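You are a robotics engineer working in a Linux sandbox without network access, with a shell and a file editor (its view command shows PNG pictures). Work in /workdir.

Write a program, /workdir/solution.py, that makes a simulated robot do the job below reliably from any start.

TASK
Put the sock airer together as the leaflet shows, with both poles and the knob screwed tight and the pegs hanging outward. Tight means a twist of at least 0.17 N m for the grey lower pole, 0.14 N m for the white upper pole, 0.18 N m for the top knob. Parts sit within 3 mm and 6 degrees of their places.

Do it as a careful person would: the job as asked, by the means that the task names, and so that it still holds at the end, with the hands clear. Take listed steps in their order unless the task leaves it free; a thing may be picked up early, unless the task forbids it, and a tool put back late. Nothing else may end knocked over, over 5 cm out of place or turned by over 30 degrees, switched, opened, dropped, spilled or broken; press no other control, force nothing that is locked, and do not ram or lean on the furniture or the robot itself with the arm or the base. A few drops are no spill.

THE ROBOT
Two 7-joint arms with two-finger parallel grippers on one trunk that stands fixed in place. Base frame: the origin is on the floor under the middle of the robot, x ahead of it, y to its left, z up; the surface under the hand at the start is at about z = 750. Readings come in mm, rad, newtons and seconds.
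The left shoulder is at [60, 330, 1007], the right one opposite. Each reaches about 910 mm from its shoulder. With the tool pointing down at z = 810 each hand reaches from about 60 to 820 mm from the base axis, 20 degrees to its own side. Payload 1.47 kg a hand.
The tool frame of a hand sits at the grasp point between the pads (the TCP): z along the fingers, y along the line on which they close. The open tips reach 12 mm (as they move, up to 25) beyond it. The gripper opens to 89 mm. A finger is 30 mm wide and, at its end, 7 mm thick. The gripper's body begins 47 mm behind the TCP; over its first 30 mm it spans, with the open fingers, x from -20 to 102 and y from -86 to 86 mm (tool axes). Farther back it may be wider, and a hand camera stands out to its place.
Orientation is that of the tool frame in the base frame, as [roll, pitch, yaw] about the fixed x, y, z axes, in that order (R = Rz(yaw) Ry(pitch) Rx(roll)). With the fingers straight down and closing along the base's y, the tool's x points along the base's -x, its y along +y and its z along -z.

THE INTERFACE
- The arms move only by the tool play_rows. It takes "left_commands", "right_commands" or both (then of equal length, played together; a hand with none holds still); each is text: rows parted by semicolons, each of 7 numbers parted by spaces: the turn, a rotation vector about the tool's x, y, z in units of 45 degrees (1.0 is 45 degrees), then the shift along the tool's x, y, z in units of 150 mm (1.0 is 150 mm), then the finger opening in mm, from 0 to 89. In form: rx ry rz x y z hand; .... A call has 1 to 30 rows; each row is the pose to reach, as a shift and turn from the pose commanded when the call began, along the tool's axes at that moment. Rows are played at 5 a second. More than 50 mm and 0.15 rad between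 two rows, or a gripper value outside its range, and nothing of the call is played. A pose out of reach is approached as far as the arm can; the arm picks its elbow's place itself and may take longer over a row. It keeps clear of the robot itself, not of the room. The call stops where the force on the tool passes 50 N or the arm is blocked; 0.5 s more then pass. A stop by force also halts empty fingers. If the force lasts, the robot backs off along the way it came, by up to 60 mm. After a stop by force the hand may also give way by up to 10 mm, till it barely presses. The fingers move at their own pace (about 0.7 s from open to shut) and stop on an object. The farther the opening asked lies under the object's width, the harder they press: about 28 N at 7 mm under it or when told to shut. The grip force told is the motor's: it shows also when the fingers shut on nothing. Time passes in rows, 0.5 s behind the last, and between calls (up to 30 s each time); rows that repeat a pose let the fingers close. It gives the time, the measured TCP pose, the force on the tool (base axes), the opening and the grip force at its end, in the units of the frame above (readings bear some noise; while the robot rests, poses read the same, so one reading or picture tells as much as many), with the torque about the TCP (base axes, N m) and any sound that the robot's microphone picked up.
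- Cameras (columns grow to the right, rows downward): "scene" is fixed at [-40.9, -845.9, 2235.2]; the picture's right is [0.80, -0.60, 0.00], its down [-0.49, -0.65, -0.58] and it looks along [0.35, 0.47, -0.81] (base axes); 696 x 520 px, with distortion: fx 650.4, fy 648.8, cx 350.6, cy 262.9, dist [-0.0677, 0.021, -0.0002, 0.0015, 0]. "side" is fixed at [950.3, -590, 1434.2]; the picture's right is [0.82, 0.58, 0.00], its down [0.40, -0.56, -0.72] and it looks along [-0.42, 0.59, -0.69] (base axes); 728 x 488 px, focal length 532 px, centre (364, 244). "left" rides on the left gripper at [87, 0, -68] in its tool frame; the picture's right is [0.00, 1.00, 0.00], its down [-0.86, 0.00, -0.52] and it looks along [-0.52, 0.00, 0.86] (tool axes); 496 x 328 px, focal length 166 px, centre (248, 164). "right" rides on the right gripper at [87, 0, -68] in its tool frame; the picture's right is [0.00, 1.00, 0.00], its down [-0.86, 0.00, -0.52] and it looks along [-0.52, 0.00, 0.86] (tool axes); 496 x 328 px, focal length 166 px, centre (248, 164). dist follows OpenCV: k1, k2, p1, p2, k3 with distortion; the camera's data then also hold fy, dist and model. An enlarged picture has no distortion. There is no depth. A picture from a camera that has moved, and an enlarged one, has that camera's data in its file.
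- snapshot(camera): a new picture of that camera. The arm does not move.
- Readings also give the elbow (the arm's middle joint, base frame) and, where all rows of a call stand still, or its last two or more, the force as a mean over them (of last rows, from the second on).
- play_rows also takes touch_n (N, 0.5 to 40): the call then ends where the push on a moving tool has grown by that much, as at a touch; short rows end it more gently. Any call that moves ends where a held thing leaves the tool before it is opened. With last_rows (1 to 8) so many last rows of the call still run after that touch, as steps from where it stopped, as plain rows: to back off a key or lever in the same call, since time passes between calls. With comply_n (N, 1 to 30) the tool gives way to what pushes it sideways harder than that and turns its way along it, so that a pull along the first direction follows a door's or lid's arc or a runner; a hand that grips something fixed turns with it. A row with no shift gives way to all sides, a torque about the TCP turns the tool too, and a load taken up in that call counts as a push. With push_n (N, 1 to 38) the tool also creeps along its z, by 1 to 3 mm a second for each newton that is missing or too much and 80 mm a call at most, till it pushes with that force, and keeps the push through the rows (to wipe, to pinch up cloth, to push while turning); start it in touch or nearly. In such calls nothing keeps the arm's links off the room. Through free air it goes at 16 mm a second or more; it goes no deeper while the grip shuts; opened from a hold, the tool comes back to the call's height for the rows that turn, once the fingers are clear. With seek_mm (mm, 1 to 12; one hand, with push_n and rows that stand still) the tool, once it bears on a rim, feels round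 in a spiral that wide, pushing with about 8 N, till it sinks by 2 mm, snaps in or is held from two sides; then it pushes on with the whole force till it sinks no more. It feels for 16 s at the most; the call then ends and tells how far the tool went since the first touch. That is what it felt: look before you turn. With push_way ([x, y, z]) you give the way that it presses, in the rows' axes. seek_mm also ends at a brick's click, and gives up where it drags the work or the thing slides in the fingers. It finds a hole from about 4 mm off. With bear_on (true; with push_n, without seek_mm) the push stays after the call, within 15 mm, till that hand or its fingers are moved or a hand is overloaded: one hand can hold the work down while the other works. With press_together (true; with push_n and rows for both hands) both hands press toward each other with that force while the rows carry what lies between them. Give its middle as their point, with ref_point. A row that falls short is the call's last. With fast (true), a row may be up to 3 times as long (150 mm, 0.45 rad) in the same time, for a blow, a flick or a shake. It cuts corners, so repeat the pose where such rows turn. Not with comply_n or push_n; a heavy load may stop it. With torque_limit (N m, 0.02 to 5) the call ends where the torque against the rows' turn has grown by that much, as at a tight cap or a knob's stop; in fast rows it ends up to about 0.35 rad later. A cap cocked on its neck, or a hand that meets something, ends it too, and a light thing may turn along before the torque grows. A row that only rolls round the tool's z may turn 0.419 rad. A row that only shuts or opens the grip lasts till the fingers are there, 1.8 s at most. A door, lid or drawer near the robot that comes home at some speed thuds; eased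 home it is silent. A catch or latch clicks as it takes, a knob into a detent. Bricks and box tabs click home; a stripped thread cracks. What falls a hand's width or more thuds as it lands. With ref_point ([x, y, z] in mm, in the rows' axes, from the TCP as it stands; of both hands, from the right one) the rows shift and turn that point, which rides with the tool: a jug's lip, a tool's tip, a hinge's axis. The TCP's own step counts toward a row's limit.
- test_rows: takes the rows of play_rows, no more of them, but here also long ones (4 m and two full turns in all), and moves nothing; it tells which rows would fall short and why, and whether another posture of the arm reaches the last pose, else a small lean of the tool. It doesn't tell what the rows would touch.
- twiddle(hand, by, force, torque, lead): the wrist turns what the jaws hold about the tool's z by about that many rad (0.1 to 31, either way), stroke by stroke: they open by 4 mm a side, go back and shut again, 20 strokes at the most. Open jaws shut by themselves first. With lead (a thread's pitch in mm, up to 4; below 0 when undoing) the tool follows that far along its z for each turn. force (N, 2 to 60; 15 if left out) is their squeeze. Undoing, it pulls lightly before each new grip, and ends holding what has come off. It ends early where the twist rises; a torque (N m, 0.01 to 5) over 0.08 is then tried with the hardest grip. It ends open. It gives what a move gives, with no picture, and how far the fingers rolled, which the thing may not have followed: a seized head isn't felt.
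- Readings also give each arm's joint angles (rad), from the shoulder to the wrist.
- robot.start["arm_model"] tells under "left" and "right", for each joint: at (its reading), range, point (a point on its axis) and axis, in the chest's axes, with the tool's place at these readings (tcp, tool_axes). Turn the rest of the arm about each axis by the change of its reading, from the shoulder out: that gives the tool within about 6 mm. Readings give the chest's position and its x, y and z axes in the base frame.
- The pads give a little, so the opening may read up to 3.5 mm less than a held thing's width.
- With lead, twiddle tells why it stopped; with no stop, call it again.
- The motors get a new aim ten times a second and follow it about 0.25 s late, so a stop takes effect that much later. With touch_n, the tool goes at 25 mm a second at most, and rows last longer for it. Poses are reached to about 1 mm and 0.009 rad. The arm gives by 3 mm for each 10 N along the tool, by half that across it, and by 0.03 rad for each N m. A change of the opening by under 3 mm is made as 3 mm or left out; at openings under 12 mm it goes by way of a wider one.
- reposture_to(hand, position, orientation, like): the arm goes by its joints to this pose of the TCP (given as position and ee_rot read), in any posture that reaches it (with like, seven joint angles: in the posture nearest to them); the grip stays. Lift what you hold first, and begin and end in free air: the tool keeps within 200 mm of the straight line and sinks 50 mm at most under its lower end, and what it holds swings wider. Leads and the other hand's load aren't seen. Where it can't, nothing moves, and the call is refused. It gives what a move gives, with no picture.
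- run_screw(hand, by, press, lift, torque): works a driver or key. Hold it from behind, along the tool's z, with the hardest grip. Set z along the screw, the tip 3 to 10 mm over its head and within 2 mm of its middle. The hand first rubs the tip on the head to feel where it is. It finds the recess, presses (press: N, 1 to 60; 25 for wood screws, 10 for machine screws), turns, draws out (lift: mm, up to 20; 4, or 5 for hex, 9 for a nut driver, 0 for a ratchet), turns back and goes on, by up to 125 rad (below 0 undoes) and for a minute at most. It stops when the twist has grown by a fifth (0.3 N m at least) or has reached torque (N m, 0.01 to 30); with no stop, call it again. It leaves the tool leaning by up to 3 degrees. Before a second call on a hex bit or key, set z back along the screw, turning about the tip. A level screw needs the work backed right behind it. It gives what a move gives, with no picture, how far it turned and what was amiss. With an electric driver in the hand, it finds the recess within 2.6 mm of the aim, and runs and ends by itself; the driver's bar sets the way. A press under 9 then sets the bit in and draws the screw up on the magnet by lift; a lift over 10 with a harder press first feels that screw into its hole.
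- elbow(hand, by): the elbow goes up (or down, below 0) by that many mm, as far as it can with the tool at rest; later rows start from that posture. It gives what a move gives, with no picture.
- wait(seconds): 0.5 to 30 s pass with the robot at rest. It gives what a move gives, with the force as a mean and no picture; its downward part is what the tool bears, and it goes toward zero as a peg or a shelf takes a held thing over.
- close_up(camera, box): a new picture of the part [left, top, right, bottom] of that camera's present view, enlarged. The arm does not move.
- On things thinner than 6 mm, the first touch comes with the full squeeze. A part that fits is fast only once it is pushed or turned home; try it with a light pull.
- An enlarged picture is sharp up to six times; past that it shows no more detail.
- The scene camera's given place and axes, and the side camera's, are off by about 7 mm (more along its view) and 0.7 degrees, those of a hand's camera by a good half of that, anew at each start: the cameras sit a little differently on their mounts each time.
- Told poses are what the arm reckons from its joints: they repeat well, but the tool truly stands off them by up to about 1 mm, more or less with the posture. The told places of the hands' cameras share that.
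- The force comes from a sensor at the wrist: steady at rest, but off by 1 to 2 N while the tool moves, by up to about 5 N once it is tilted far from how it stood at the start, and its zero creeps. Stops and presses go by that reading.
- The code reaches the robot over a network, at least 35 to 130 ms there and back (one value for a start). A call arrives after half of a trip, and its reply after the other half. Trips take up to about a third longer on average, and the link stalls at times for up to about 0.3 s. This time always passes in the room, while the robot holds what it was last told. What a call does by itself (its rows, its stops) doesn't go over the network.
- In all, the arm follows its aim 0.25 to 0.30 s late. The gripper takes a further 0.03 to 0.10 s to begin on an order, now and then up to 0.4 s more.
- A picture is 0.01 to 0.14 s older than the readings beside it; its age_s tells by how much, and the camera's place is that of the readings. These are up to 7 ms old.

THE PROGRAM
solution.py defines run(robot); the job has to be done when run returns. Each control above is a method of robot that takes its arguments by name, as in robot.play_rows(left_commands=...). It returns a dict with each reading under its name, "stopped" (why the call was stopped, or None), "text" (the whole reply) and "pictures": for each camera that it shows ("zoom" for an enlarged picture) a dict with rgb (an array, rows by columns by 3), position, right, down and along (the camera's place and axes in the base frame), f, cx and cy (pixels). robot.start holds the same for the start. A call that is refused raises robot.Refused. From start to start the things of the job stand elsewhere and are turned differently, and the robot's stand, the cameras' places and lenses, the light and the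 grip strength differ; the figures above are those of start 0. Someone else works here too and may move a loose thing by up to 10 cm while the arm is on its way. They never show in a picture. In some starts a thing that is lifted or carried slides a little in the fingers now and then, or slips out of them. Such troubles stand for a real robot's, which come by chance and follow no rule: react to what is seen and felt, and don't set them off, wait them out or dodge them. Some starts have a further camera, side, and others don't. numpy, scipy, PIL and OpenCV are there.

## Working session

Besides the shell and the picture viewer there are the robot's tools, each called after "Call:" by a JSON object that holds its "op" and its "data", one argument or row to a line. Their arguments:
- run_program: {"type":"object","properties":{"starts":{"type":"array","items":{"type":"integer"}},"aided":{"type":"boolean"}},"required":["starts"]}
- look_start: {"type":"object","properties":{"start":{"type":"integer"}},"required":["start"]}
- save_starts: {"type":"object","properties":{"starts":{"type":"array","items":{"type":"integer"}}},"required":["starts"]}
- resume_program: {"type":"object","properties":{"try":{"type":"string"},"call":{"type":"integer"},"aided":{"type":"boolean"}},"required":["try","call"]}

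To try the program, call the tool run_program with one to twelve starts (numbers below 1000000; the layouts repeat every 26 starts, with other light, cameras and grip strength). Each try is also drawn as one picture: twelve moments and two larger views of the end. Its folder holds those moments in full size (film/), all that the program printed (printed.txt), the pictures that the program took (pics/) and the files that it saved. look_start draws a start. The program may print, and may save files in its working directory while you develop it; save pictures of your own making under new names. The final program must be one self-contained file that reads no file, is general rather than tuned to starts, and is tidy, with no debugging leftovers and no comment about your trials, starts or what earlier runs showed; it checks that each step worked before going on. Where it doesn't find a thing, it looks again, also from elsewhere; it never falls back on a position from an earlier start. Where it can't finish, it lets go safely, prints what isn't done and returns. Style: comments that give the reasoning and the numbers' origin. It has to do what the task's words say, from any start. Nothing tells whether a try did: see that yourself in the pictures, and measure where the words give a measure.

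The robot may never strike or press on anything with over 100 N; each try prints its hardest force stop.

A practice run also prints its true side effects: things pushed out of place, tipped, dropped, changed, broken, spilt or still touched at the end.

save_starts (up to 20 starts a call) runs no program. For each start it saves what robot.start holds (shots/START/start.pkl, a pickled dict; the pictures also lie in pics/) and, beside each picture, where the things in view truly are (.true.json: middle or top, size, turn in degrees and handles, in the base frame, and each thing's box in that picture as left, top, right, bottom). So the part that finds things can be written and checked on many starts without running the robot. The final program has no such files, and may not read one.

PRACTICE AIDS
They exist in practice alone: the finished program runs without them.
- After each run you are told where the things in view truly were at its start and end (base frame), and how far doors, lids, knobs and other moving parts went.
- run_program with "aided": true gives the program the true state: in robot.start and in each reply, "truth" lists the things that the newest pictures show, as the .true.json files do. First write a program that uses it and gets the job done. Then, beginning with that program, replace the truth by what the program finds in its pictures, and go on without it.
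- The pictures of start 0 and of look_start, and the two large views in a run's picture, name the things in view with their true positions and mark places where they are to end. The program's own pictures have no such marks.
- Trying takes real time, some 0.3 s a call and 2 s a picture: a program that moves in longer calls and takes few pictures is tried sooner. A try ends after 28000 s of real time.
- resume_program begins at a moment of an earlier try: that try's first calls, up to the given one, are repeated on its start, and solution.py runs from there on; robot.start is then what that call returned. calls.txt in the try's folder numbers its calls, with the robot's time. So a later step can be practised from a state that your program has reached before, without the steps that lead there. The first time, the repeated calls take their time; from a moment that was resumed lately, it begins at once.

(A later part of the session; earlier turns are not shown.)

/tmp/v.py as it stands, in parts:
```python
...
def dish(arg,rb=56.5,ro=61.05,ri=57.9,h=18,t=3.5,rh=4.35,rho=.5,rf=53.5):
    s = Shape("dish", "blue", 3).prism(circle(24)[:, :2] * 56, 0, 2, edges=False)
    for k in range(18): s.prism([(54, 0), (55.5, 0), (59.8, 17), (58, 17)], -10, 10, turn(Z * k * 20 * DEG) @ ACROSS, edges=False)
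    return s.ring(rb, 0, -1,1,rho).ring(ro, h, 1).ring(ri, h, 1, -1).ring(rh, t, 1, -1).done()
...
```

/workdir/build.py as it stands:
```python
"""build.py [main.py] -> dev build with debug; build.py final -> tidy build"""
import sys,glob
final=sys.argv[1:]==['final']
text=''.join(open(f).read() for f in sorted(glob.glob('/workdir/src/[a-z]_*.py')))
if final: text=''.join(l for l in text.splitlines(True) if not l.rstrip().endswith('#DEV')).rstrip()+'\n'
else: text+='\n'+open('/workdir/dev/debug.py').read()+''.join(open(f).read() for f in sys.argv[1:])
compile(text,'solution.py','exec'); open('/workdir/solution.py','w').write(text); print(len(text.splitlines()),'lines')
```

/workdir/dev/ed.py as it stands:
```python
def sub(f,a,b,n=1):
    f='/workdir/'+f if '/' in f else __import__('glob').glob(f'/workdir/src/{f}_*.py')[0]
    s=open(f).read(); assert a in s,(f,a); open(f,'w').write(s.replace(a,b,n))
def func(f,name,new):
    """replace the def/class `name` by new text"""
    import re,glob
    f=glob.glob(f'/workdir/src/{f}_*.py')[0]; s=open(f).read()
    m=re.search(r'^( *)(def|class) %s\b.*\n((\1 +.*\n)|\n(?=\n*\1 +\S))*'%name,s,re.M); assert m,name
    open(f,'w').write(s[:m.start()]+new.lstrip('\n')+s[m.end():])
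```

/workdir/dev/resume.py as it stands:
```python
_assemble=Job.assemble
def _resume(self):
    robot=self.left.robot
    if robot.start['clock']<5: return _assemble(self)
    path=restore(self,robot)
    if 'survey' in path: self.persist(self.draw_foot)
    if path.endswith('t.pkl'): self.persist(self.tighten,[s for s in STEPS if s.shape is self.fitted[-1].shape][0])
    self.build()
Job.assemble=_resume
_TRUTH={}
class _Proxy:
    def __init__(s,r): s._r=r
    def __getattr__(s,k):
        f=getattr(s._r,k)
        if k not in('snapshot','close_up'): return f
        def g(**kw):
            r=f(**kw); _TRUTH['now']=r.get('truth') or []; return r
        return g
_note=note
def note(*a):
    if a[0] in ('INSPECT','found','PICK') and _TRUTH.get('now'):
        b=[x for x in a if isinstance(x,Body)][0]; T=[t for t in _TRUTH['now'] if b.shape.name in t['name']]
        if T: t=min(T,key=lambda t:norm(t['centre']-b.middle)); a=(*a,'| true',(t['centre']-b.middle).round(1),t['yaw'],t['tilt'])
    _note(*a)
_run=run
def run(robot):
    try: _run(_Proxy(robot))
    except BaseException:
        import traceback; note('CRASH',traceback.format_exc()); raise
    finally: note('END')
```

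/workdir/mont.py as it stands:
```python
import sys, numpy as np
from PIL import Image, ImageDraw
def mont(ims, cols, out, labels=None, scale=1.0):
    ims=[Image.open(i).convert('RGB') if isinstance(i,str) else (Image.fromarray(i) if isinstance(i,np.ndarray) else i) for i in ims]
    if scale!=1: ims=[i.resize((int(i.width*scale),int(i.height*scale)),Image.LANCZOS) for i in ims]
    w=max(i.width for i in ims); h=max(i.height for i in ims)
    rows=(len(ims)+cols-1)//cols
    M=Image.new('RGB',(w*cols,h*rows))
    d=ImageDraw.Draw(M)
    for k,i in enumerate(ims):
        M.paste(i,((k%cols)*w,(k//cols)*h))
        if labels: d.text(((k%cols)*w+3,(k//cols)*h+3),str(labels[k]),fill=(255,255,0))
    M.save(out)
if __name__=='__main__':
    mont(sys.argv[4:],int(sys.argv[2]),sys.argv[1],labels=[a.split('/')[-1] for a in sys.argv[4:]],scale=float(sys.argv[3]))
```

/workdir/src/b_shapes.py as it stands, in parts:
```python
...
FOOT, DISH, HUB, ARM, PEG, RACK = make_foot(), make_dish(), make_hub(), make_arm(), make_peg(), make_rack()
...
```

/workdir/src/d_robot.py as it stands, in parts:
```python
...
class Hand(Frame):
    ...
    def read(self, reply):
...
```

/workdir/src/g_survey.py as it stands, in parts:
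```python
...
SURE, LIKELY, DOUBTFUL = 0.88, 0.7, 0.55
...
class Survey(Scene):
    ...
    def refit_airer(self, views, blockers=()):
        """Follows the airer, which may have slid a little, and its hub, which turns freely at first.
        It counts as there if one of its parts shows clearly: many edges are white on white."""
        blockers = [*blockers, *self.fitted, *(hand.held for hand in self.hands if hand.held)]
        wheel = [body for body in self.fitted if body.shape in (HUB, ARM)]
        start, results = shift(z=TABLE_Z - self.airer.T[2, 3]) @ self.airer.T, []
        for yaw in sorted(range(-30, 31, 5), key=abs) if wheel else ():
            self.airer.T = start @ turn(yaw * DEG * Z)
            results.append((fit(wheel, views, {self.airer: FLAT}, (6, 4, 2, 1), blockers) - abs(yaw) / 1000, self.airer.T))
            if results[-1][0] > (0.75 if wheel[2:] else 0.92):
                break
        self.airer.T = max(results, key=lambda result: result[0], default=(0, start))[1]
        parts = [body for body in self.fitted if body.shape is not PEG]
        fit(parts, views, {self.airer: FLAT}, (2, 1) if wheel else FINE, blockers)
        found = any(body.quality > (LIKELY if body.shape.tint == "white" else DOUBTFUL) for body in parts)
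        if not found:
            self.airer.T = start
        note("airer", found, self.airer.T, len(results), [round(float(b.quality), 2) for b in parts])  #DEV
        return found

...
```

```bash
cd /workdir && ./ev 1 | sed -n '20,60p' | cut -c1-200; cat sv; ./ev a | grep -E "TROUBLE|PICK|PASS|FIT|DRAG|SET" | cut -c1-150
```

```text
[98 126 27 p38] found <peg [612.9 -398.2 758.7] tilt92.7 yaw59.5 q0.83>
[98 126 27 p38] === SAVED survey
[98 126 27 p38] DRAW [-197.19 -30. 0.3]
[102 132 27 p39] airer True T([677.14 4.12 750.04] [0. -0. 0.]) 0 [0.71]
[116 160 28 p42] airer True T([471.7 -30.08 749.96] [0. -0. 0.]) 0 [0.95]
[116 160 28 p42] DRAW [0. 0. 0.]
[116 160 28 p42] === SAVED dish1
[116 160 29 p42] PICK left <dish [691.8 291.2 758.5] tilt0.6 yaw-7.5 q0.79> w 3 cost 0 True T([673.24 231.19 789.5] [-163.9 25.3 -2.4]) 27
[120 164 29 p43] hover 0.81 [1.2 -0.61 -0.04] 0.34
[126 173 29 p44] held 0.77 T([-0.08 -0.46 -0.4] [0. -0. 0.])
[126 173 29 p44] FIT left dish [0. 0. 16.] T([409.52 -30.04 797.62] [-119.5 120.2 -14.7])
[137 189 30 p47] airer False T([471.7 -30.08 750.] [0. -0. 0.]) 0 [0.48]
[141 197 31 p49] airer False T([471.7 -30.08 750.] [0. -0. 0.]) 0 [0.5]
[145 200 32 p52] airer True T([470.52 -30.11 750.11] [0. 0. 0.]) 0 [0.96]
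[145 200 32 p52] TROUBLE the airer is not where it was
[147 202 33 p53] held 0.82 T([-0.05 -0.09 0.02] [0.1 -0. 0.])
[147 202 33 p53] FIT left dish [0. 0. 16.] T([408.47 -30.1 797.83] [-119.6 120.3 -14.6])
[153 209 33 p56] airer False T([470.52 -30.11 750.] [0. 0. 0.]) 0 [0.45]
[157 218 34 p58] airer False T([470.52 -30.11 750.] [0. 0. 0.]) 0 [0.5]
[161 220 35 p61] airer True T([470.37 -30.07 750.02] [0. 0. 0.]) 0 [0.98]
[161 220 35 p61] TROUBLE the airer is not where it was
[163 222 35 p62] held 0.81 T([-0.03 -0.06 0.01] [0. -0. 0.])
[163 222 35 p62] FIT left dish [0. 0. 16.] T([408.4 -30.08 797.74] [-119.6 120.3 -14.6])
[169 230 36 p65] airer False T([470.37 -30.07 750.] [0. 0. 0.]) 0 [0.52]
[173 238 37 p67] airer False T([470.37 -30.07 750.] [0. 0. 0.]) 0 [0.5]
[177 240 38 p70] airer True T([470.5 -30.13 750.11] [0. 0. 0.]) 0 [0.96]
[177 240 38 p70] TROUBLE the airer is not where it was
[179 243 38 p71] held 0.81 T([-0.01 -0.02 0.06] [0. -0. 0.])
[179 243 38 p71] FIT left dish [0. 0. 16.] T([408.56 -30.16 797.79] [-119.6 120.3 -14.6])
[185 250 39 p74] airer False T([470.5 -30.13 750.] [0. 0. 0.]) 0 [0.44]
[189 258 39 p76] airer False T([470.5 -30.13 750.] [0. 0. 0.]) 0 [0.5]
[193 260 40 p79] airer True T([470.38 -30.08 750.02] [0. 0. 0.]) 0 [0.98]
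[193 260 40 p79] TROUBLE the airer is not where it was
[195 263 41 p80] held 0.81 T([-0. -0.04 -0.01] [-0. -0. 0.])
[195 263 41 p80] FIT left dish [0. 0. 16.] T([408.46 -30.12 797.69] [-119.5 120.3 -14.6])
[201 270 41 p83] airer False T([470.38 -30.08 750.] [0. 0. 0.]) 0 [0.5]
[205 278 42 p85] airer False T([470.38 -30.08 750.] [0. 0. 0.]) 0 [0.5]
[209 281 43 p88] airer True T([470.52 -30.13 750.11] [0. 0. 0.]) 0 [0.96]
[209 281 43 p88] TROUBLE the airer is not where it was
[211 283 43 p89] held 0.81 T([0.02 -0.03 -0.] [-0. -0. 0.])
[211 283 43 p89] FIT left dish [0. 0. 16.] T([408.63 -30.15 797.76] [-119.5 120.3 -14.6])
#!/usr/bin/env python
# sv RUN n[:m] ... : views n drawn with the state as of view m (default n+1); n- = raw
exec(open('/workdir/dev/tools.py').read())
V=loadv(sys.argv[1]); ims=[]
for a in sys.argv[2:]:
    raw=a.endswith('-'); n,*m=map(int,a.rstrip('-').split(':')); v=V[n](); B=[] if raw else [b for b in V[min(len(V)-1,m[0] if m else n+1)]().state if b.shape.tint]
    ims.append(draw(v,B,[v.other],gamma=.7))
mont.mont(ims,min(3,len(ims)) if len(ims)!=4 else 2,'/workdir/pics/a.png',sys.argv[2:])
[0 0 2 p0] PICK right <peg [541.4 -276.6 766.1] tilt85.1 yaw93.6 q0.91> w 9.90 cost 0.79 False T([519.07 -255.58 789.48] [167.1 4.6 7.8]) 18
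[10 15 3 p2] PASS right peg to w 13 T([-7. 0. 26.54] [0. 180. 0.]) True T([477.93 -70.14 1052.86] [-32.3 70.5 162.4])
[24 36 3 p5] FIT left peg [60. -103.92 185.] T([438.67 -86.57 961.78] [135.8 118.1 -0.])
[47 70 7 p10] PICK right <peg [735.7 -168.1 763.] tilt56.2 yaw-34.9 q0.85> w 9.90 cost 0.53 True T([764.89 -188.35 781.26] [168. -52.5 16.5]) 34
[61 93 8 p12] FIT right peg [120. 0. 185.] T([576.35 -70.12 915.88] [-145.9 50.3 60.4])
[79 117 16 p17] PICK right <peg [465.9 -343.7 765.1] tilt85.3 yaw28.1 q0.90> w 28.40 cost 0.59 False T([469.31 -334.86 787.7] [-151.3 90.6 5.1]) 42
[91 134 17 p19] PASS right peg to w 9.90 T([-0.1 0. -34.56] [0. 67.5 0.]) False T([485.35 -70.74 1059.49] [-19. 84.9 -46.])
[106 155 18 p22] PASS left peg to w 13 T([-7. 0. 26.54] [0. 180. 0.]) True T([470.1 -82.64 1058.84] [59.9 23.5 -68.3])
[122 180 20 p25] FIT right peg [-60. -103.92 185.] T([349.72 -16.79 961.63] [176.7 34.3 -0.3])
[142 212 25 p30] PICK right <peg [464.2 -372.5 756.] tilt66.7 yaw164.0 q0.93> w 9.90 cost 1.08 True T([425.58 -360.94 784.52] [-177.8 26.4 -1.4]) 34
[154 228 26 p32] PASS right peg to w 13 T([-7. 0. 26.54] [0. 180. 0.]) True T([472.05 -63.06 1055.23] [-6.1 -46.7 -93.2])
[169 251 27 p35] FIT left peg [60. 103.92 185.] T([559.55 67.17 961.76] [-34.1 176.6 0.])
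[192 285 38 p40] PICK right <peg [763.7 -275.3 755.9] tilt66.1 yaw-92.6 q0.90> w 9.90 cost 1.39 True T([762.14 -310.4 785.54] [118.4 113.4 -21.9]) 18
[204 302 43 p42] PASS right peg to w 13 T([-14.9 0. 25.69] [0. 157.5 0.]) True T([470.75 -64.81 1059.95] [5.9 -23.5 -90.6])
[219 325 44 p45] FIT left peg [-120. 0. 185.] T([371.29 90.25 960.89] [-160.4 55.3 32.1])
[237 357 46 p50] DRAG right <peg [610. -262.6 764.7] tilt86.0 yaw132.5 q0.96> [17.49 30.32 -0.] T([597.54 -250.42 794.54] [166.3 68.9 0.]) 2.25
[246 376 47 p50] TROUBLE there is no getting at the peg
[253 384 49 p53] PICK right <peg [627.5 -232.2 764.8] tilt85.7 yaw132.7 q0.92> w 9.90 cost 0.57 False T([600.75 -235.02 785.85] [-164.1 -63.9 -4.8]) 3
[262 396 50 p55] PASS right peg to w 13 T([-7. 0. 26.54] [0. 180. 0.]) True T([476.99 -71.83 1055.47] [-40.5 62.6 151.3])
[278 416 52 p58] FIT left peg [-60. 103.92 185.] T([469.86 137.33 961.69] [-118.2 135.6 0.1])
```

```bash
cd /workdir && for r in runs/010_*; do echo $r; ./ev $(basename $r) 'FIT.*dish' 'FIT.*hub' | grep -E "airer|FIT" | cut -c1-130 | sed -E 's/T\(.*\)//' | tr '\n' ' ' | sed -E 's/\[[0-9]+ [0-9]+ [0-9]+ p[0-9]+\]//g' | cut -c1-420; echo; done; grep -n "def loadv" -A12 dev/tools.py
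```

```text
runs/010_start0
 FIT left dish [0. 0. 15.8]   airer 0.06  0 [0.06]  airer 0.18  0 [0.18]  airer 0.20  0 [0.2]  TROUBLE the airer is not to be seen  FIT left dish [0. 0. 15.8]   airer 0.05  0 [0.05]  airer 0.15  0 [0.15]  airer 0.17  0 [0.17]  TROUBLE the airer is not to be seen  FIT left dish [0. 0. 15.8]   airer 0.05  0 [0.05]  FIT left dish [0. 0. 15.8]   airer 0.06  0 [0.06]  airer 0.13  0 [0.13]  airer 0.17  0 [0.17]  TROUBLE th

runs/010_start1
 FIT left dish [0. 0. 15.8]   airer 0.86  0 [0.86]  airer 0.88  0 [0.88]  FIT left grey pole [0. 0. 19.7]   airer 0.89  0 [0.87, 0.89]  airer 0.93  0 [0.89, 0.94]  airer 0.85  0 [0.87, 0.84]  FIT left white pole [0. 0. 89.7]   airer 0.85  0 [0.74, 0.79, 0.91]  airer 0.82  0 [0.94, 0.86, 0.72]  airer 0.86  0 [0.94, 0.87, 0.82]  FIT left hub [0. 0. 153.7]  

runs/010_start2
 FIT left dish [0. 0. 15.8]   airer 0.68  0 [0.68]  airer 0.63  0 [0.63]  FIT left grey pole [0. 0. 19.7]   airer 0.77  0 [0.77, 0.77]  airer 0.95  0 [0.95, 0.95]  airer 0.91  0 [0.89, 0.92]  FIT left white pole [0. 0. 89.7]   airer 0.72  0 [0.92, 0.86, 0.58]  airer 0.74  0 [0.93, 0.82, 0.62]  airer 0.68  0 [0.93, 0.81, 0.5]  FIT left hub [0. 0. 153.7]  

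runs/010_start4
 FIT left dish [0. 0. 15.8]   airer 0.79  0 [0.79]  airer 0.83  0 [0.83]  FIT left grey pole [0. 0. 19.7]   airer 0.91  0 [0.81, 0.96]  airer 0.94  0 [0.89, 0.96]  airer 0.92  0 [0.82, 0.95]  FIT left white pole [0. 0. 89.7]   airer 0.90  0 [0.93, 0.89, 0.9]  airer 0.87  0 [0.88, 0.8, 0.9]  airer 0.87  0 [0.93, 0.87, 0.84]  FIT left hub [0. 0. 153.7]  

81:def loadv(run):
82-    out=[]; st={}; M={}
83-    with open((run if run[0]=='/' else f'/workdir/runs/{run}')+'/views.pkl','rb') as f:
84-        while True:
85-            try: d=pickle.load(f)
86-            except Exception: break
87-            def mk(d=d):
88-                s=st.setdefault((d['sid'],d['station'][:3,3].round(-1).tobytes()),Frame(d['station'])); v=View({**d['pic'],'rgb':cv2.imdecode(d['jpg'],1)},s,M.setdefault((d['side'],d['mount'].tobytes()),Frame(d['mount'])),d['gains'],[Body(gripper(round(d['w']),False),np.eye(4),s)])
89-                v.state=[Body(SHAPES[n],T) for n,T,q in d['state'] if n in SHAPES]; v.other=Body(gripper(round(d['other'][1])),d['other'][0]); v.d=d; return v
90-            out.append(mk)
91-    return out
```

```bash
cd /workdir && sed -n 1,200p src/c_vision.py
```

```text
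# ----------------------------------------------------------------------------------------
# Measuring: the shapes' edges are fitted to the edges in pictures.
# ----------------------------------------------------------------------------------------
def tint_of(rgb, tint):
    """How much white-balanced colours are like a part of that tint, and unlike what it lies on."""
    r, g, b = (rgb[..., i] + 4.0 for i in range(3))
    if tint == "orange":        # gloss pales a peg to the saturation of wood, but it stays redder
        return ramp(1 - g / r - np.clip(0.5 - 0.46 * b / r, 0.16, 0.33), -0.02, 0.015) * ramp(r, 20, 30)
    if tint == "teal":
        return ramp(1 - r / g, 0.22, 0.40) * ramp(g / b, 0.75, 0.88) * ramp(g, 14, 24)
    if tint == "blue":
        return ramp(1 - r / b, 0.28, 0.42) * ramp(b / g, 1.15, 1.30) * ramp(b, 20, 32)
    if tint == "warm":
        return ramp(1 - b / r, 0.22, 0.34) * ramp(1 - g / r, 0.1, 0.17) * ramp(r, 20, 30)
    if tint == "wood":
        return ramp(1 - b / r, 0.15, 0.35)
    return 0.8 * (np.log(b) if tint == "white" else -np.log(r))


class View:
    """A picture, with the pose of the hand (station) and of the camera on that hand (mount)."""

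    def __init__(self, picture, station, mount, gains=1.0, own=()):
        self.rgb, self.gains = picture["rgb"], np.float32(gains)
        self.f, self.centre = picture["f"], np.array([picture["cx"], picture["cy"]]) - 0.5
        self.size = np.array(self.rgb.shape[1::-1])
        self.station, self.mount, self.own = station, mount, list(own)
        self.smooth = cv2.GaussianBlur(self.rgb.astype(np.float32), (0, 0), 0.9) * self.gains
        self.tint = functools.cache(lambda tint: tint_of(self.smooth, tint).astype(np.float32))
        self.clear = functools.cache(lambda others: 1 - self.cover([*self.own, *others], 1))

    @property
    def camera(self):
        return self.station.T @ self.mount.T

    @property
    def eye(self):
        return self.camera[:3, 3]

    def project(self, points):
        c = apply(inv(self.camera), points)
        return self.centre + self.f * c[..., :2] / np.maximum(c[..., 2:], 1.0)

    def inside(self, pixels, border=2):
        return ((pixels > border) & (pixels < self.size - 1 - border)).all(-1)

    def ray(self, pixels):
        xy = (np.asarray(pixels, float) - self.centre) / self.f
        return unit(np.concatenate([xy, np.ones_like(xy[..., :1])], -1)) @ self.camera[:3, :3].T

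    def on_level(self, pixels, z):
        way = self.ray(pixels)
        return self.eye + way * (z - self.eye[2]) / np.minimum(way[..., 2:], -1e-3)

    def cover(self, bodies, grow=0):
        """A mask of the pixels that the bodies take up."""
        mask = np.zeros(self.rgb.shape[:2], np.uint8)
        for body in bodies:
            for corners, _, _ in body.shape.blocks:
                points = apply(body.world, corners)
                if apply(inv(self.camera), points)[:, 2].min() > 5:
                    cv2.fillConvexPoly(mask, cv2.convexHull(np.int32(self.project(points) * 4)), 1, shift=2)
        return cv2.dilate(mask, np.ones((2 * grow + 1,) * 2, np.uint8)).astype(np.float32)

    def mask(self, tint, others):
        """Where a part of that tint shows. Off the boards, a warm patch is a peg unless it is wide: the floor."""
        if tint != "orange":
            return self.tint(tint)
        wood = self.cover([body for body in others if body.shape.tint == "wood"], 2 + int(self.f / 200))
        n = int(22 * self.f / max(self.eye[2] - TABLE_Z, 150))
        floor = cv2.dilate(cv2.erode(self.tint("warm") * (1 - wood) * (1 - self.tint(tint)), np.ones((n, n))),
                           np.ones((2 * n, 2 * n)))
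        return np.maximum(self.tint(tint), self.tint("warm") * (1 - wood) * (floor < 0.3))

    def hidden(self, points, others=()):
        eye, hidden = self.eye, np.zeros(len(points), bool)
        for body in [*self.own, *others]:
            hidden |= body.hides(eye, points)
        return hidden

    def behind(self, points, others):
        """As hidden, for very many points: by way of a coarse picture of distances."""
        grid = np.stack(np.meshgrid(*(np.arange(0, n, 4) for n in self.size)), -1)
        eye, ends = self.eye, self.eye + 2000 * self.ray(grid.reshape(-1, 2))
        depth = 2000 * np.min([body.entry(eye, ends) for body in [*self.own, *others]], 0).reshape(grid.shape[:2])
        return norm(points - eye) > sample(depth, self.project(points) / 4) + 3


def sample(image, pixels):
    flat = np.resize(pixels.astype(np.float32), (pixels.size // 512 + 1, 256, 2))
    values = cv2.remap(image, flat, None, cv2.INTER_LINEAR, borderMode=cv2.BORDER_REPLICATE)
    return values.reshape(-1, *image.shape[2:])[:pixels.size // 2].reshape(pixels.shape[:-1] + image.shape[2:])


def lattice(low, high, step):
    return np.stack(np.meshgrid(*(np.arange(a, b + 1e-6, step) for a, b in zip(low, high)), indexing="ij"), -1)


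def best_views(views, point, radius):
    """Of each station's views, the sharpest that shows the surroundings of a point."""
    best, around = {}, point + radius * circle(6)
    for view in sorted(views, key=lambda v: (v.inside(v.project(around)).sum(), v.f)):
        if view.inside(view.project(point)):
            best[view.station] = view
    return list(best.values())


def find_edges(body, view, reach, others):
    """Looks for each visible edge point of body within reach (mm) across its expected place.

    Gives the points, the pixels that a mm's shift of each moves it across its edge, how many
    pixels off the edge was found, a weight (0: none found), and whether it is on the silhouette.
    """
    W, C = body.world, view.camera
    places, tangents, outs, outer, shown = body.shape.outline(apply(inv(W), C[:3, 3]))
    points = apply(W, places)
    pixels = view.project(points)
    shown &= view.inside(pixels, 4)
    shown[shown] = ~view.hidden(points[shown], [o for o in others if o is not body])
    points, pixels, outer = points[shown], pixels[shown], outer[shown]
    if not len(points):
        return None
    along = unit(view.project(points + 0.1 * tangents[shown] @ W[:3, :3].T) - pixels)
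    across = along[:, ::-1] * (1, -1)
    across *= np.sign(dot(across, view.project(points + 0.1 * outs[shown] @ W[:3, :3].T) - pixels))[:, None]
    c = apply(inv(C), points)
    scale = view.f / c[:, 2]
    lever = np.column_stack([across, -dot(across, c[:, :2]) / c[:, 2]]) * scale[:, None] @ C[:3, :3].T

    span = max(2.0, reach * np.median(scale))
    steps = np.arange(-int(span) - 4, int(span) + 5)
    strip = pixels[:, None] + across[:, None] * steps[:, None]
    colours = sum(sample(view.smooth, strip + along[:, None] * k) for k in (-1.5, 0, 1.5)) / 3
    change = norm(colours[:, 3:-1] - colours[:, 1:-3])
    contrast = change / (colours[:, 2:-2].mean(-1) + 25)
    tint = tint_of(colours, body.shape.tint)
    fall = np.clip(tint[:, :-4] - tint[:, 4:], 0, 0.6) * outer[:, None]
    peak = (change[:, 1:-1] >= change[:, :-2]) & (change[:, 1:-1] > change[:, 2:]) & (contrast[:, 1:-1] > 0.03)
    strength = (np.minimum(contrast, 0.2) * (1 + 10 * fall))[:, 1:-1] * peak
    best = np.argmax(strength * np.exp(-np.square(steps[3:-3] / span)), 1)
    rows = np.arange(len(best))
    before, top, after = (change[rows, best + k] for k in range(3))
    off = steps[3:-3][best] + np.clip(0.5 * (before - after) / (before - 2 * top + after - 1e-6), -0.5, 0.5)
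    weight = ramp(strength[rows, best], 0.02, 0.12) * np.where(outer, 1.0, 0.4)
    body.shown, body.across = shown, across  #DEV
    return points, lever, off, weight, outer


def fit(bodies, views, free, reaches=(6, 4, 2.5, 1.5, 1, 0.7), others=()):
    """Adjusts frames by least squares till the bodies' edges lie on those in the views.

    free maps each frame to how far off it may be: (rad, mm), or six values for its own axes.
    Each body's quality becomes the share of its visible edges that were found in their place;
    that share of them all is given back.
    """
    slots = {frame: slice(6 * i, 6 * i + 6) for i, frame in enumerate(free)}
    began = {frame: inv(frame.T) for frame in free}
    prior = np.concatenate([np.repeat(s, 6 // len(s)) for s in free.values()] + [[]]) ** -2.0
    for reach in (*reaches, None):
        drift = np.concatenate([np.r_[turn_of(began[f] @ f.T), (began[f] @ f.T)[:3, 3]] for f in free] + [[]])
        A, b = np.diag(prior), -prior * drift
        for body in bodies:
            hits, seen = 0.0, 0.0
            for view in views:
                found = find_edges(body, view, reach or 0.7, {*bodies, *others})
                if found is None:
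                    continue
                points, lever, off, weight, outer = found
                per_mm = norm(lever)
                hits += np.sum(np.where(outer, 1, 0.4) * (weight > 0.05) * (np.abs(off) < 0.8 + 0.3 * per_mm))
                seen += np.sum(np.where(outer, 1, 0.4))
                if reach is None:
                    continue
                # Neighbouring points share their errors, so each counts as good to 0.4 mm only.
                weight = weight / (1 + np.square(off / (0.3 + 0.3 * reach * per_mm))) ** 2
                weight /= np.square(0.4 * per_mm) + 0.5
                J = np.zeros((len(off), len(b)))
                for frame, W, sign in ((body, body.world, 1), (view.station, view.station.T, -1),
                                       (view.mount, view.camera, -1),
                                       (body.carrier, body.carrier and body.carrier.T, 1)):
                    if frame in slots:
                        R = W[:3, :3]
                        J[:, slots[frame]] += sign * np.hstack([cross(points - W[:3, 3], lever) @ R, lever @ R])
                A += J.T @ (J * weight[:, None])
                b += J.T @ (weight * off)
            body.quality, body.seen = hits / (seen + 5), seen
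        if reach is not None and free:
            step = np.linalg.solve(A, b)
            for frame, slot in slots.items():
                frame.T = frame.T @ pose(step[slot][3:]) @ turn(step[slot][:3])
    return sum(body.quality * body.seen for body in bodies) / (sum(body.seen for body in bodies) + 1e-6)


def sweep(shape, lies, views, low, high, others=(), step=3.0, most=5):
    """Likely poses of a shape: slides it, in each of the lies, over the area from low to high (x, y),
    and ranks the places by how much the tint falls across its silhouette."""
    grid = np.stack(np.meshgrid(*[np.arange(-8, 9) * step] * 2, [0.0]), -1).reshape(-1, 1, 3)
    places, found = [np.arange(a + 8 * step, b + 8 * step, 17 * step) for a, b in zip(low, high)], []
    for x, y in itertools.product(*places):
        near = grid + (x, y, TABLE_Z + 15)
```

```bash
cd /workdir && cat > /tmp/e3.py <<'EOF'
exec(open('/workdir/dev/ed.py').read())
sub('g','''        It counts as there if one of its parts shows clearly: many edges are white on white."""''','''        It counts as there if one of its parts shows clearly. White edges are easily mistaken, while
        of the foot little but a dark stud on a dark ground shows under the dish."""''')
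sub('g','''(LIKELY if body.shape.tint == "white" else DOUBTFUL) for body in parts)''','''(0.4 if body.shape is FOOT else LIKELY if body.shape.tint == "white" else DOUBTFUL)
                    for body in parts)''')
EOF
python /tmp/e3.py && python build.py dev/resume.py && (timeout 560 python dev/mock.py 1 > /tmp/m1.out 2>&1 & timeout 560 python dev/mock.py 10 > /tmp/m10.out 2>&1; wait; tail /tmp/m1.out /tmp/m10.out; ./ev 1 | grep TROUBLE;  ./ev 10 | grep TROUBLE; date)
```

```text
2101 lines
==> /tmp/m1.out <==
MOCK HIT 885 left peg -2.8
MOCK HIT 1012 left peg -2.3
MOCK HIT 1013 left peg -2.3
Not done: the peg is nowhere to be seen. Still to fit: 2 x peg. The threads have not had their last check.
mock 1 done: clock 2478 calls 1838 cpu 334

==> /tmp/m10.out <==
MOCK HIT 630 right peg -3.0
MOCK HIT 631 right peg -3.2
MOCK HIT 648 right peg -2.4
MOCK HIT 649 right peg -2.5
MOCK HIT 678 right peg -2.3
MOCK HIT 679 right peg -3.2
MOCK HIT 680 right peg -3.2
MOCK HIT 681 right peg -3.2
Not done: the peg is nowhere to be seen. Still to fit: 1 x peg. The threads have not had their last check.
mock 10 done: clock 2297 calls 1779 cpu 258
[277 424 52 p78] TROUBLE the hub is not where it was
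[296 456 57 p84] TROUBLE the hub is not where it was
[523 810 106 p135] TROUBLE the airer is not where it was
[555 857 119 p144] TROUBLE the airer is not where it was
[646 991 147 p167] TROUBLE the lock disc is not where it was
[675 1045 164 p175] TROUBLE the lock disc is not where it was
[879 1360 229 p221] TROUBLE the peg does not sit in its place
[887 1374 229 p222] TROUBLE the fingers shut to 7.9 mm at the peg
[997 1529 257 p247] TROUBLE the peg is not where it was
[1024 1569 275 p257] TROUBLE the peg is not on the airer
[1177 1758 294 p327] TROUBLE the peg is nowhere to be seen
[1271 1860 299 p381] TROUBLE the peg is nowhere to be seen
[1365 1962 305 p435] TROUBLE the peg is nowhere to be seen
[1459 2064 311 p489] TROUBLE the peg is nowhere to be seen
[1553 2166 316 p543] TROUBLE the peg is nowhere to be seen
[1647 2268 322 p597] TROUBLE the peg is nowhere to be seen
[1741 2370 328 p651] TROUBLE the peg is nowhere to be seen
[1835 2472 334 p705] TROUBLE the peg is nowhere to be seen
[551 851 98 p137] TROUBLE how the peg sits in the fingers is not to be seen
[557 860 99 p138] TROUBLE the peg is not where it was
[576 885 103 p142] TROUBLE the peg has shifted in the fingers
[608 926 112 p150] TROUBLE the peg does not sit in its place
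[619 941 113 p151] TROUBLE the fingers shut to 5.4 mm at the peg
[681 1037 143 p164] TROUBLE how the peg sits in the fingers is not to be seen
[690 1057 144 p164] TROUBLE there is no getting at the peg
[761 1152 160 p179] TROUBLE the fingers shut to 0.0 mm at the peg
[862 1280 180 p212] TROUBLE the peg is not where it was
[866 1284 186 p213] TROUBLE the peg is not where it was
[1104 1560 220 p323] TROUBLE the peg is nowhere to be seen
[1200 1665 226 p377] TROUBLE the peg is nowhere to be seen
[1296 1769 231 p431] TROUBLE the peg is nowhere to be seen
[1392 1874 236 p485] TROUBLE the peg is nowhere to be seen
[1488 1978 242 p539] TROUBLE the peg is nowhere to be seen
[1584 2083 247 p593] TROUBLE the peg is nowhere to be seen
[1680 2187 252 p647] TROUBLE the peg is nowhere to be seen
[1776 2292 258 p701] TROUBLE the peg is nowhere to be seen
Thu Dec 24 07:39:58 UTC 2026
```

```bash
cd /workdir && ./ev 1 '^.2[56][0-9] ' '^.31[0-9] ' | cut -c1-170 | head -24; echo; ./ev 1 '^.50[0-9] ' '^.53[0-9] ' | cut -c1-190 | head -12; echo;  ./ev 1 '^.6[23][0-9] ' '^.69[0-9] ' | cut -c1-190 | head -16
```

```text
[250 381 46 p72] hover 0.81 [1.13 -0.14 -0.05] -0.26
[256 390 47 p73] held 0.92 T([0.04 0.19 -0.07] [0.5 -0. 0.2])
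[256 390 47 p73] FIT left hub [0. 0. 155.] T([469.33 -27.73 930.66] [168.6 -61.8 -0.3])
[265 404 47 p76] airer True T([469.83 -26.79 750.] [-0. 0. -0.4]) 0 [0.86, 0.89, 0.84, 0.69]
[276 422 50 p78] airer True T([470.14 -27.69 750.06] [0. 0. -0.4]) 0 [0.86, 0.82, 0.75, 0.55]
[277 424 52 p78] TROUBLE the hub is not where it was
[279 425 53 p79] held 0.92 T([-0.15 0.06 -0.15] [-0.1 -0. 0.])
[279 425 53 p79] FIT left hub [0. 0. 155.] T([470.31 -27.41 930.68] [168.3 -59.7 -0.9])
[290 442 53 p82] airer True T([471.38 -28.31 749.99] [0. 0. -0.4]) 0 [0.37, 0.39, 0.74, 0.88]
[295 453 55 p84] airer True T([471.33 -28.35 749.96] [0. 0. -0.4]) 0 [0.39, 0.38, 0.78, 0.87]
[296 456 57 p84] TROUBLE the hub is not where it was
[298 457 57 p85] held 0.89 T([-2.28 -0.04 1.72] [-0.2 -0.8 0.])
[298 457 57 p85] FIT left hub [0. 0. 155.] T([471.4 -27.94 930.57] [168.2 -59.5 -0.8])

[503 779 97 p130] airer True T([469.21 -26.75 750.62] [0. -0. -39.9]) 13 [0.0, 0.22, 0.03, 0.36, 0.63, 0.44, 0.84, 0.39, 0.54]
[511 793 105 p132] airer False T([469.21 -26.75 750.] [0. -0. -39.9]) 13 [0.18, 0.43, 0.04, 0.28, 0.37, 0.68, 0.34, 0.23, 0.56]
[523 810 106 p135] airer True T([468.52 -26.83 749.41] [-0. -0. -40.]) 1 [0.7, 0.63, 0.86, 0.86, 0.92, 0.94, 0.83, 0.76, 0.93]
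[523 810 106 p135] TROUBLE the airer is not where it was
[525 811 107 p136] held 0.79 T([0.02 0.06 0.05] [-0.1 0. 0.7])
[525 811 107 p136] FIT right arm [-22. 0. 175.] T([418.75 14.81 946.85] [168.8 -61. 0.6])

[623 955 133 p161] hover 0.81 [0.37 0.49 0.01] -0.52
[629 964 133 p162] held 0.78 T([-0.1 -0.07 0.17] [-0.1 -0. 13.1])
[629 964 133 p162] FIT left lock disc [0. 0. 185.] T([469.83 -25.93 965.47] [-172.8 50. 0.])
[642 983 138 p165] airer True T([469.11 -26.64 750.75] [-0. -0. -39.9]) 13 [0.53, 0.7, 0.0, 0.89, 0.67, 0.49, 0.97, 0.69, 0.63, 0.91, 0.31]
[645 989 145 p167] airer True T([468.8 -27.03 750.45] [-0. -0. -40.]) 13 [0.71, 0.58, 0.0, 0.49, 0.5, 0.27, 0.86, 0.39, 0.57, 0.82, 0.62]
[646 991 147 p167] TROUBLE the lock disc is not where it was
[655 1002 150 p170] held 0.60 T([0.97 -0.74 -1.03] [-1.3 -0.5 -0.])
[655 1002 150 p170] FIT left lock disc [0. 0. 185.] T([468.16 -24.98 966.76] [-171.9 50.3 1.1])
[665 1018 154 p173] airer True T([469.02 -27.46 749.25] [-0. -0. -40.5]) 13 [0.69, 0.7, 0.0, 0.54, 0.36, 0.45, 0.38, 0.43, 0.26, 0.56, 0.4]
[674 1042 163 p175] airer True T([469.28 -28.24 749.74] [-0. -0. -40.8]) 13 [0.67, 0.39, 0.0, 0.66, 0.49, 0.59, 0.63, 0.41, 0.24, 0.54, 0.46]
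[675 1045 164 p175] TROUBLE the lock disc is not where it was
[684 1057 167 p178] held 0.63 T([-2.98 2.29 0.15] [0.2 0.6 -0.])
[684 1057 167 p178] FIT left lock disc [0. 0. 185.] T([469.94 -28.91 965.93] [-167.9 61.5 -0.2])
```

```bash
cd /workdir && for r in 1 10 010_start0 010_start1 010_start2 010_start4; do ./ev $r | grep -B1 calibrated | W=300 cut -c1-260; done
```

```text
[14 22 4 p4] <foot [677. 2.7 750.] tilt0.0 yaw-0.0 q0.87> <leaflet [820.6 -17.3 750.] tilt0.0 yaw-1.7 q0.95> <board [575.7 255.5 750.] tilt0.0 yaw0.1 q0.81> <rack [580.2 -187.9 750.] tilt0.0
[62 85 6 p20] calibrated 14 <foot [675.6 2.7 749.7] tilt0.0 yaw-0.0 q0.94> [0.81, 0.55, 0.55, 0.83, 0.55, 0.55] T([0.18 1.23 -0.98] [-0.1 -0.1 -0.]) T([-0.24 1.24 -0.98] [-0.1 0.1 0.])
[14 22 4 p4] <foot [555.6 0.4 750.] tilt0.0 yaw0.0 q0.90> <leaflet [758.8 -16.2 750.] tilt0.0 yaw2.7 q0.98> <board [507. 267. 750.] tilt0.0 yaw1.4 q0.80> <rack [527.2 -227.9 750.] tilt0.0 ya
[45 58 6 p16] calibrated 10 <foot [554.6 0.3 749.7] tilt0.0 yaw-0.0 q0.93> [0.82, 0.55, 0.55, 0.81, 0.55, 0.55] T([-0.09 1.34 -1.01] [-0. 0. -0.]) T([-0.04 1.34 -1.] [-0. 0. -0.])
[16 20 3 p4] <foot [586.5 21.2 750.] tilt0.0 yaw0.0 q0.61> <leaflet [811.1 82.6 750.] tilt0.0 yaw-2.3 q0.69> <board [572.9 297.6 750.] tilt0.0 yaw0.6 q0.69> <rack [570.4 -172.3 750.1] tilt0.
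[65 79 5 p20] calibrated 14 <foot [586. 24.6 750.1] tilt0.0 yaw-0.0 q0.97> [0.9, 0.78, 0.86, 0.84, 0.78, 0.82] T([-2.48 -0.54 -3.38] [-0. -0.3 0.1]) T([1.31 -1.49 4.5] [0.3 -0.3 -0.])
[15 19 3 p4] <foot [676.3 2.6 750.] tilt0.0 yaw-0.0 q0.77> <leaflet [819.4 -18.6 750.] tilt0.0 yaw-1.4 q0.75> <board [573.3 256.1 750.] tilt0.0 yaw0.3 q0.83> <rack [579.6 -187.5 750.] tilt0.
[63 74 5 p20] calibrated 14 <foot [677.8 2.1 750.] tilt0.0 yaw-0.0 q0.95> [0.81, 0.78, 0.78, 0.83, 0.84, 0.78] T([-2.21 -2.26 0.44] [-0. 0.4 -0.1]) T([0.87 -0.75 0.7] [-0.1 -0.1 -0.])
[13 17 3 p4] <foot [676.2 -107.7 750.] tilt0.0 yaw0.0 q0.59> <leaflet [840.1 -11.7 750.] tilt0.0 yaw2.3 q0.70> <board [629.6 146.2 750.] tilt0.0 yaw-2.4 q0.76> <rack [612.8 -323.1 750.] tilt
[59 68 5 p22] calibrated 16 <foot [676.1 -103.7 749.8] tilt0.0 yaw-0.0 q0.94> [0.82, 0.84, 0.86, 0.82, 0.8, 0.78] T([-5.85 -0.68 4.19] [0.1 0.5 0.2]) T([-1.59 -2.7 -0.25] [0.1 -0.1 0.1])
[14 19 3 p4] <foot [613.4 -79.2 750.] tilt0.0 yaw0.0 q0.59> <leaflet [789.2 -55.8 750.] tilt0.0 yaw-5.5 q0.62> <board [564.9 231.1 750.] tilt0.0 yaw-1.1 q0.54> <rack [568.5 -264.8 749.9] til
[43 49 4 p16] calibrated 10 <foot [615. -80.6 750.1] tilt0.0 yaw0.0 q0.95> [0.9, 0.84, 0.86, 0.84, 0.82, 0.8] T([2.25 0.17 6.41] [-0.2 0.2 -0.3]) T([4.26 -2.45 -3.65] [0.3 -0. -0.1])
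```

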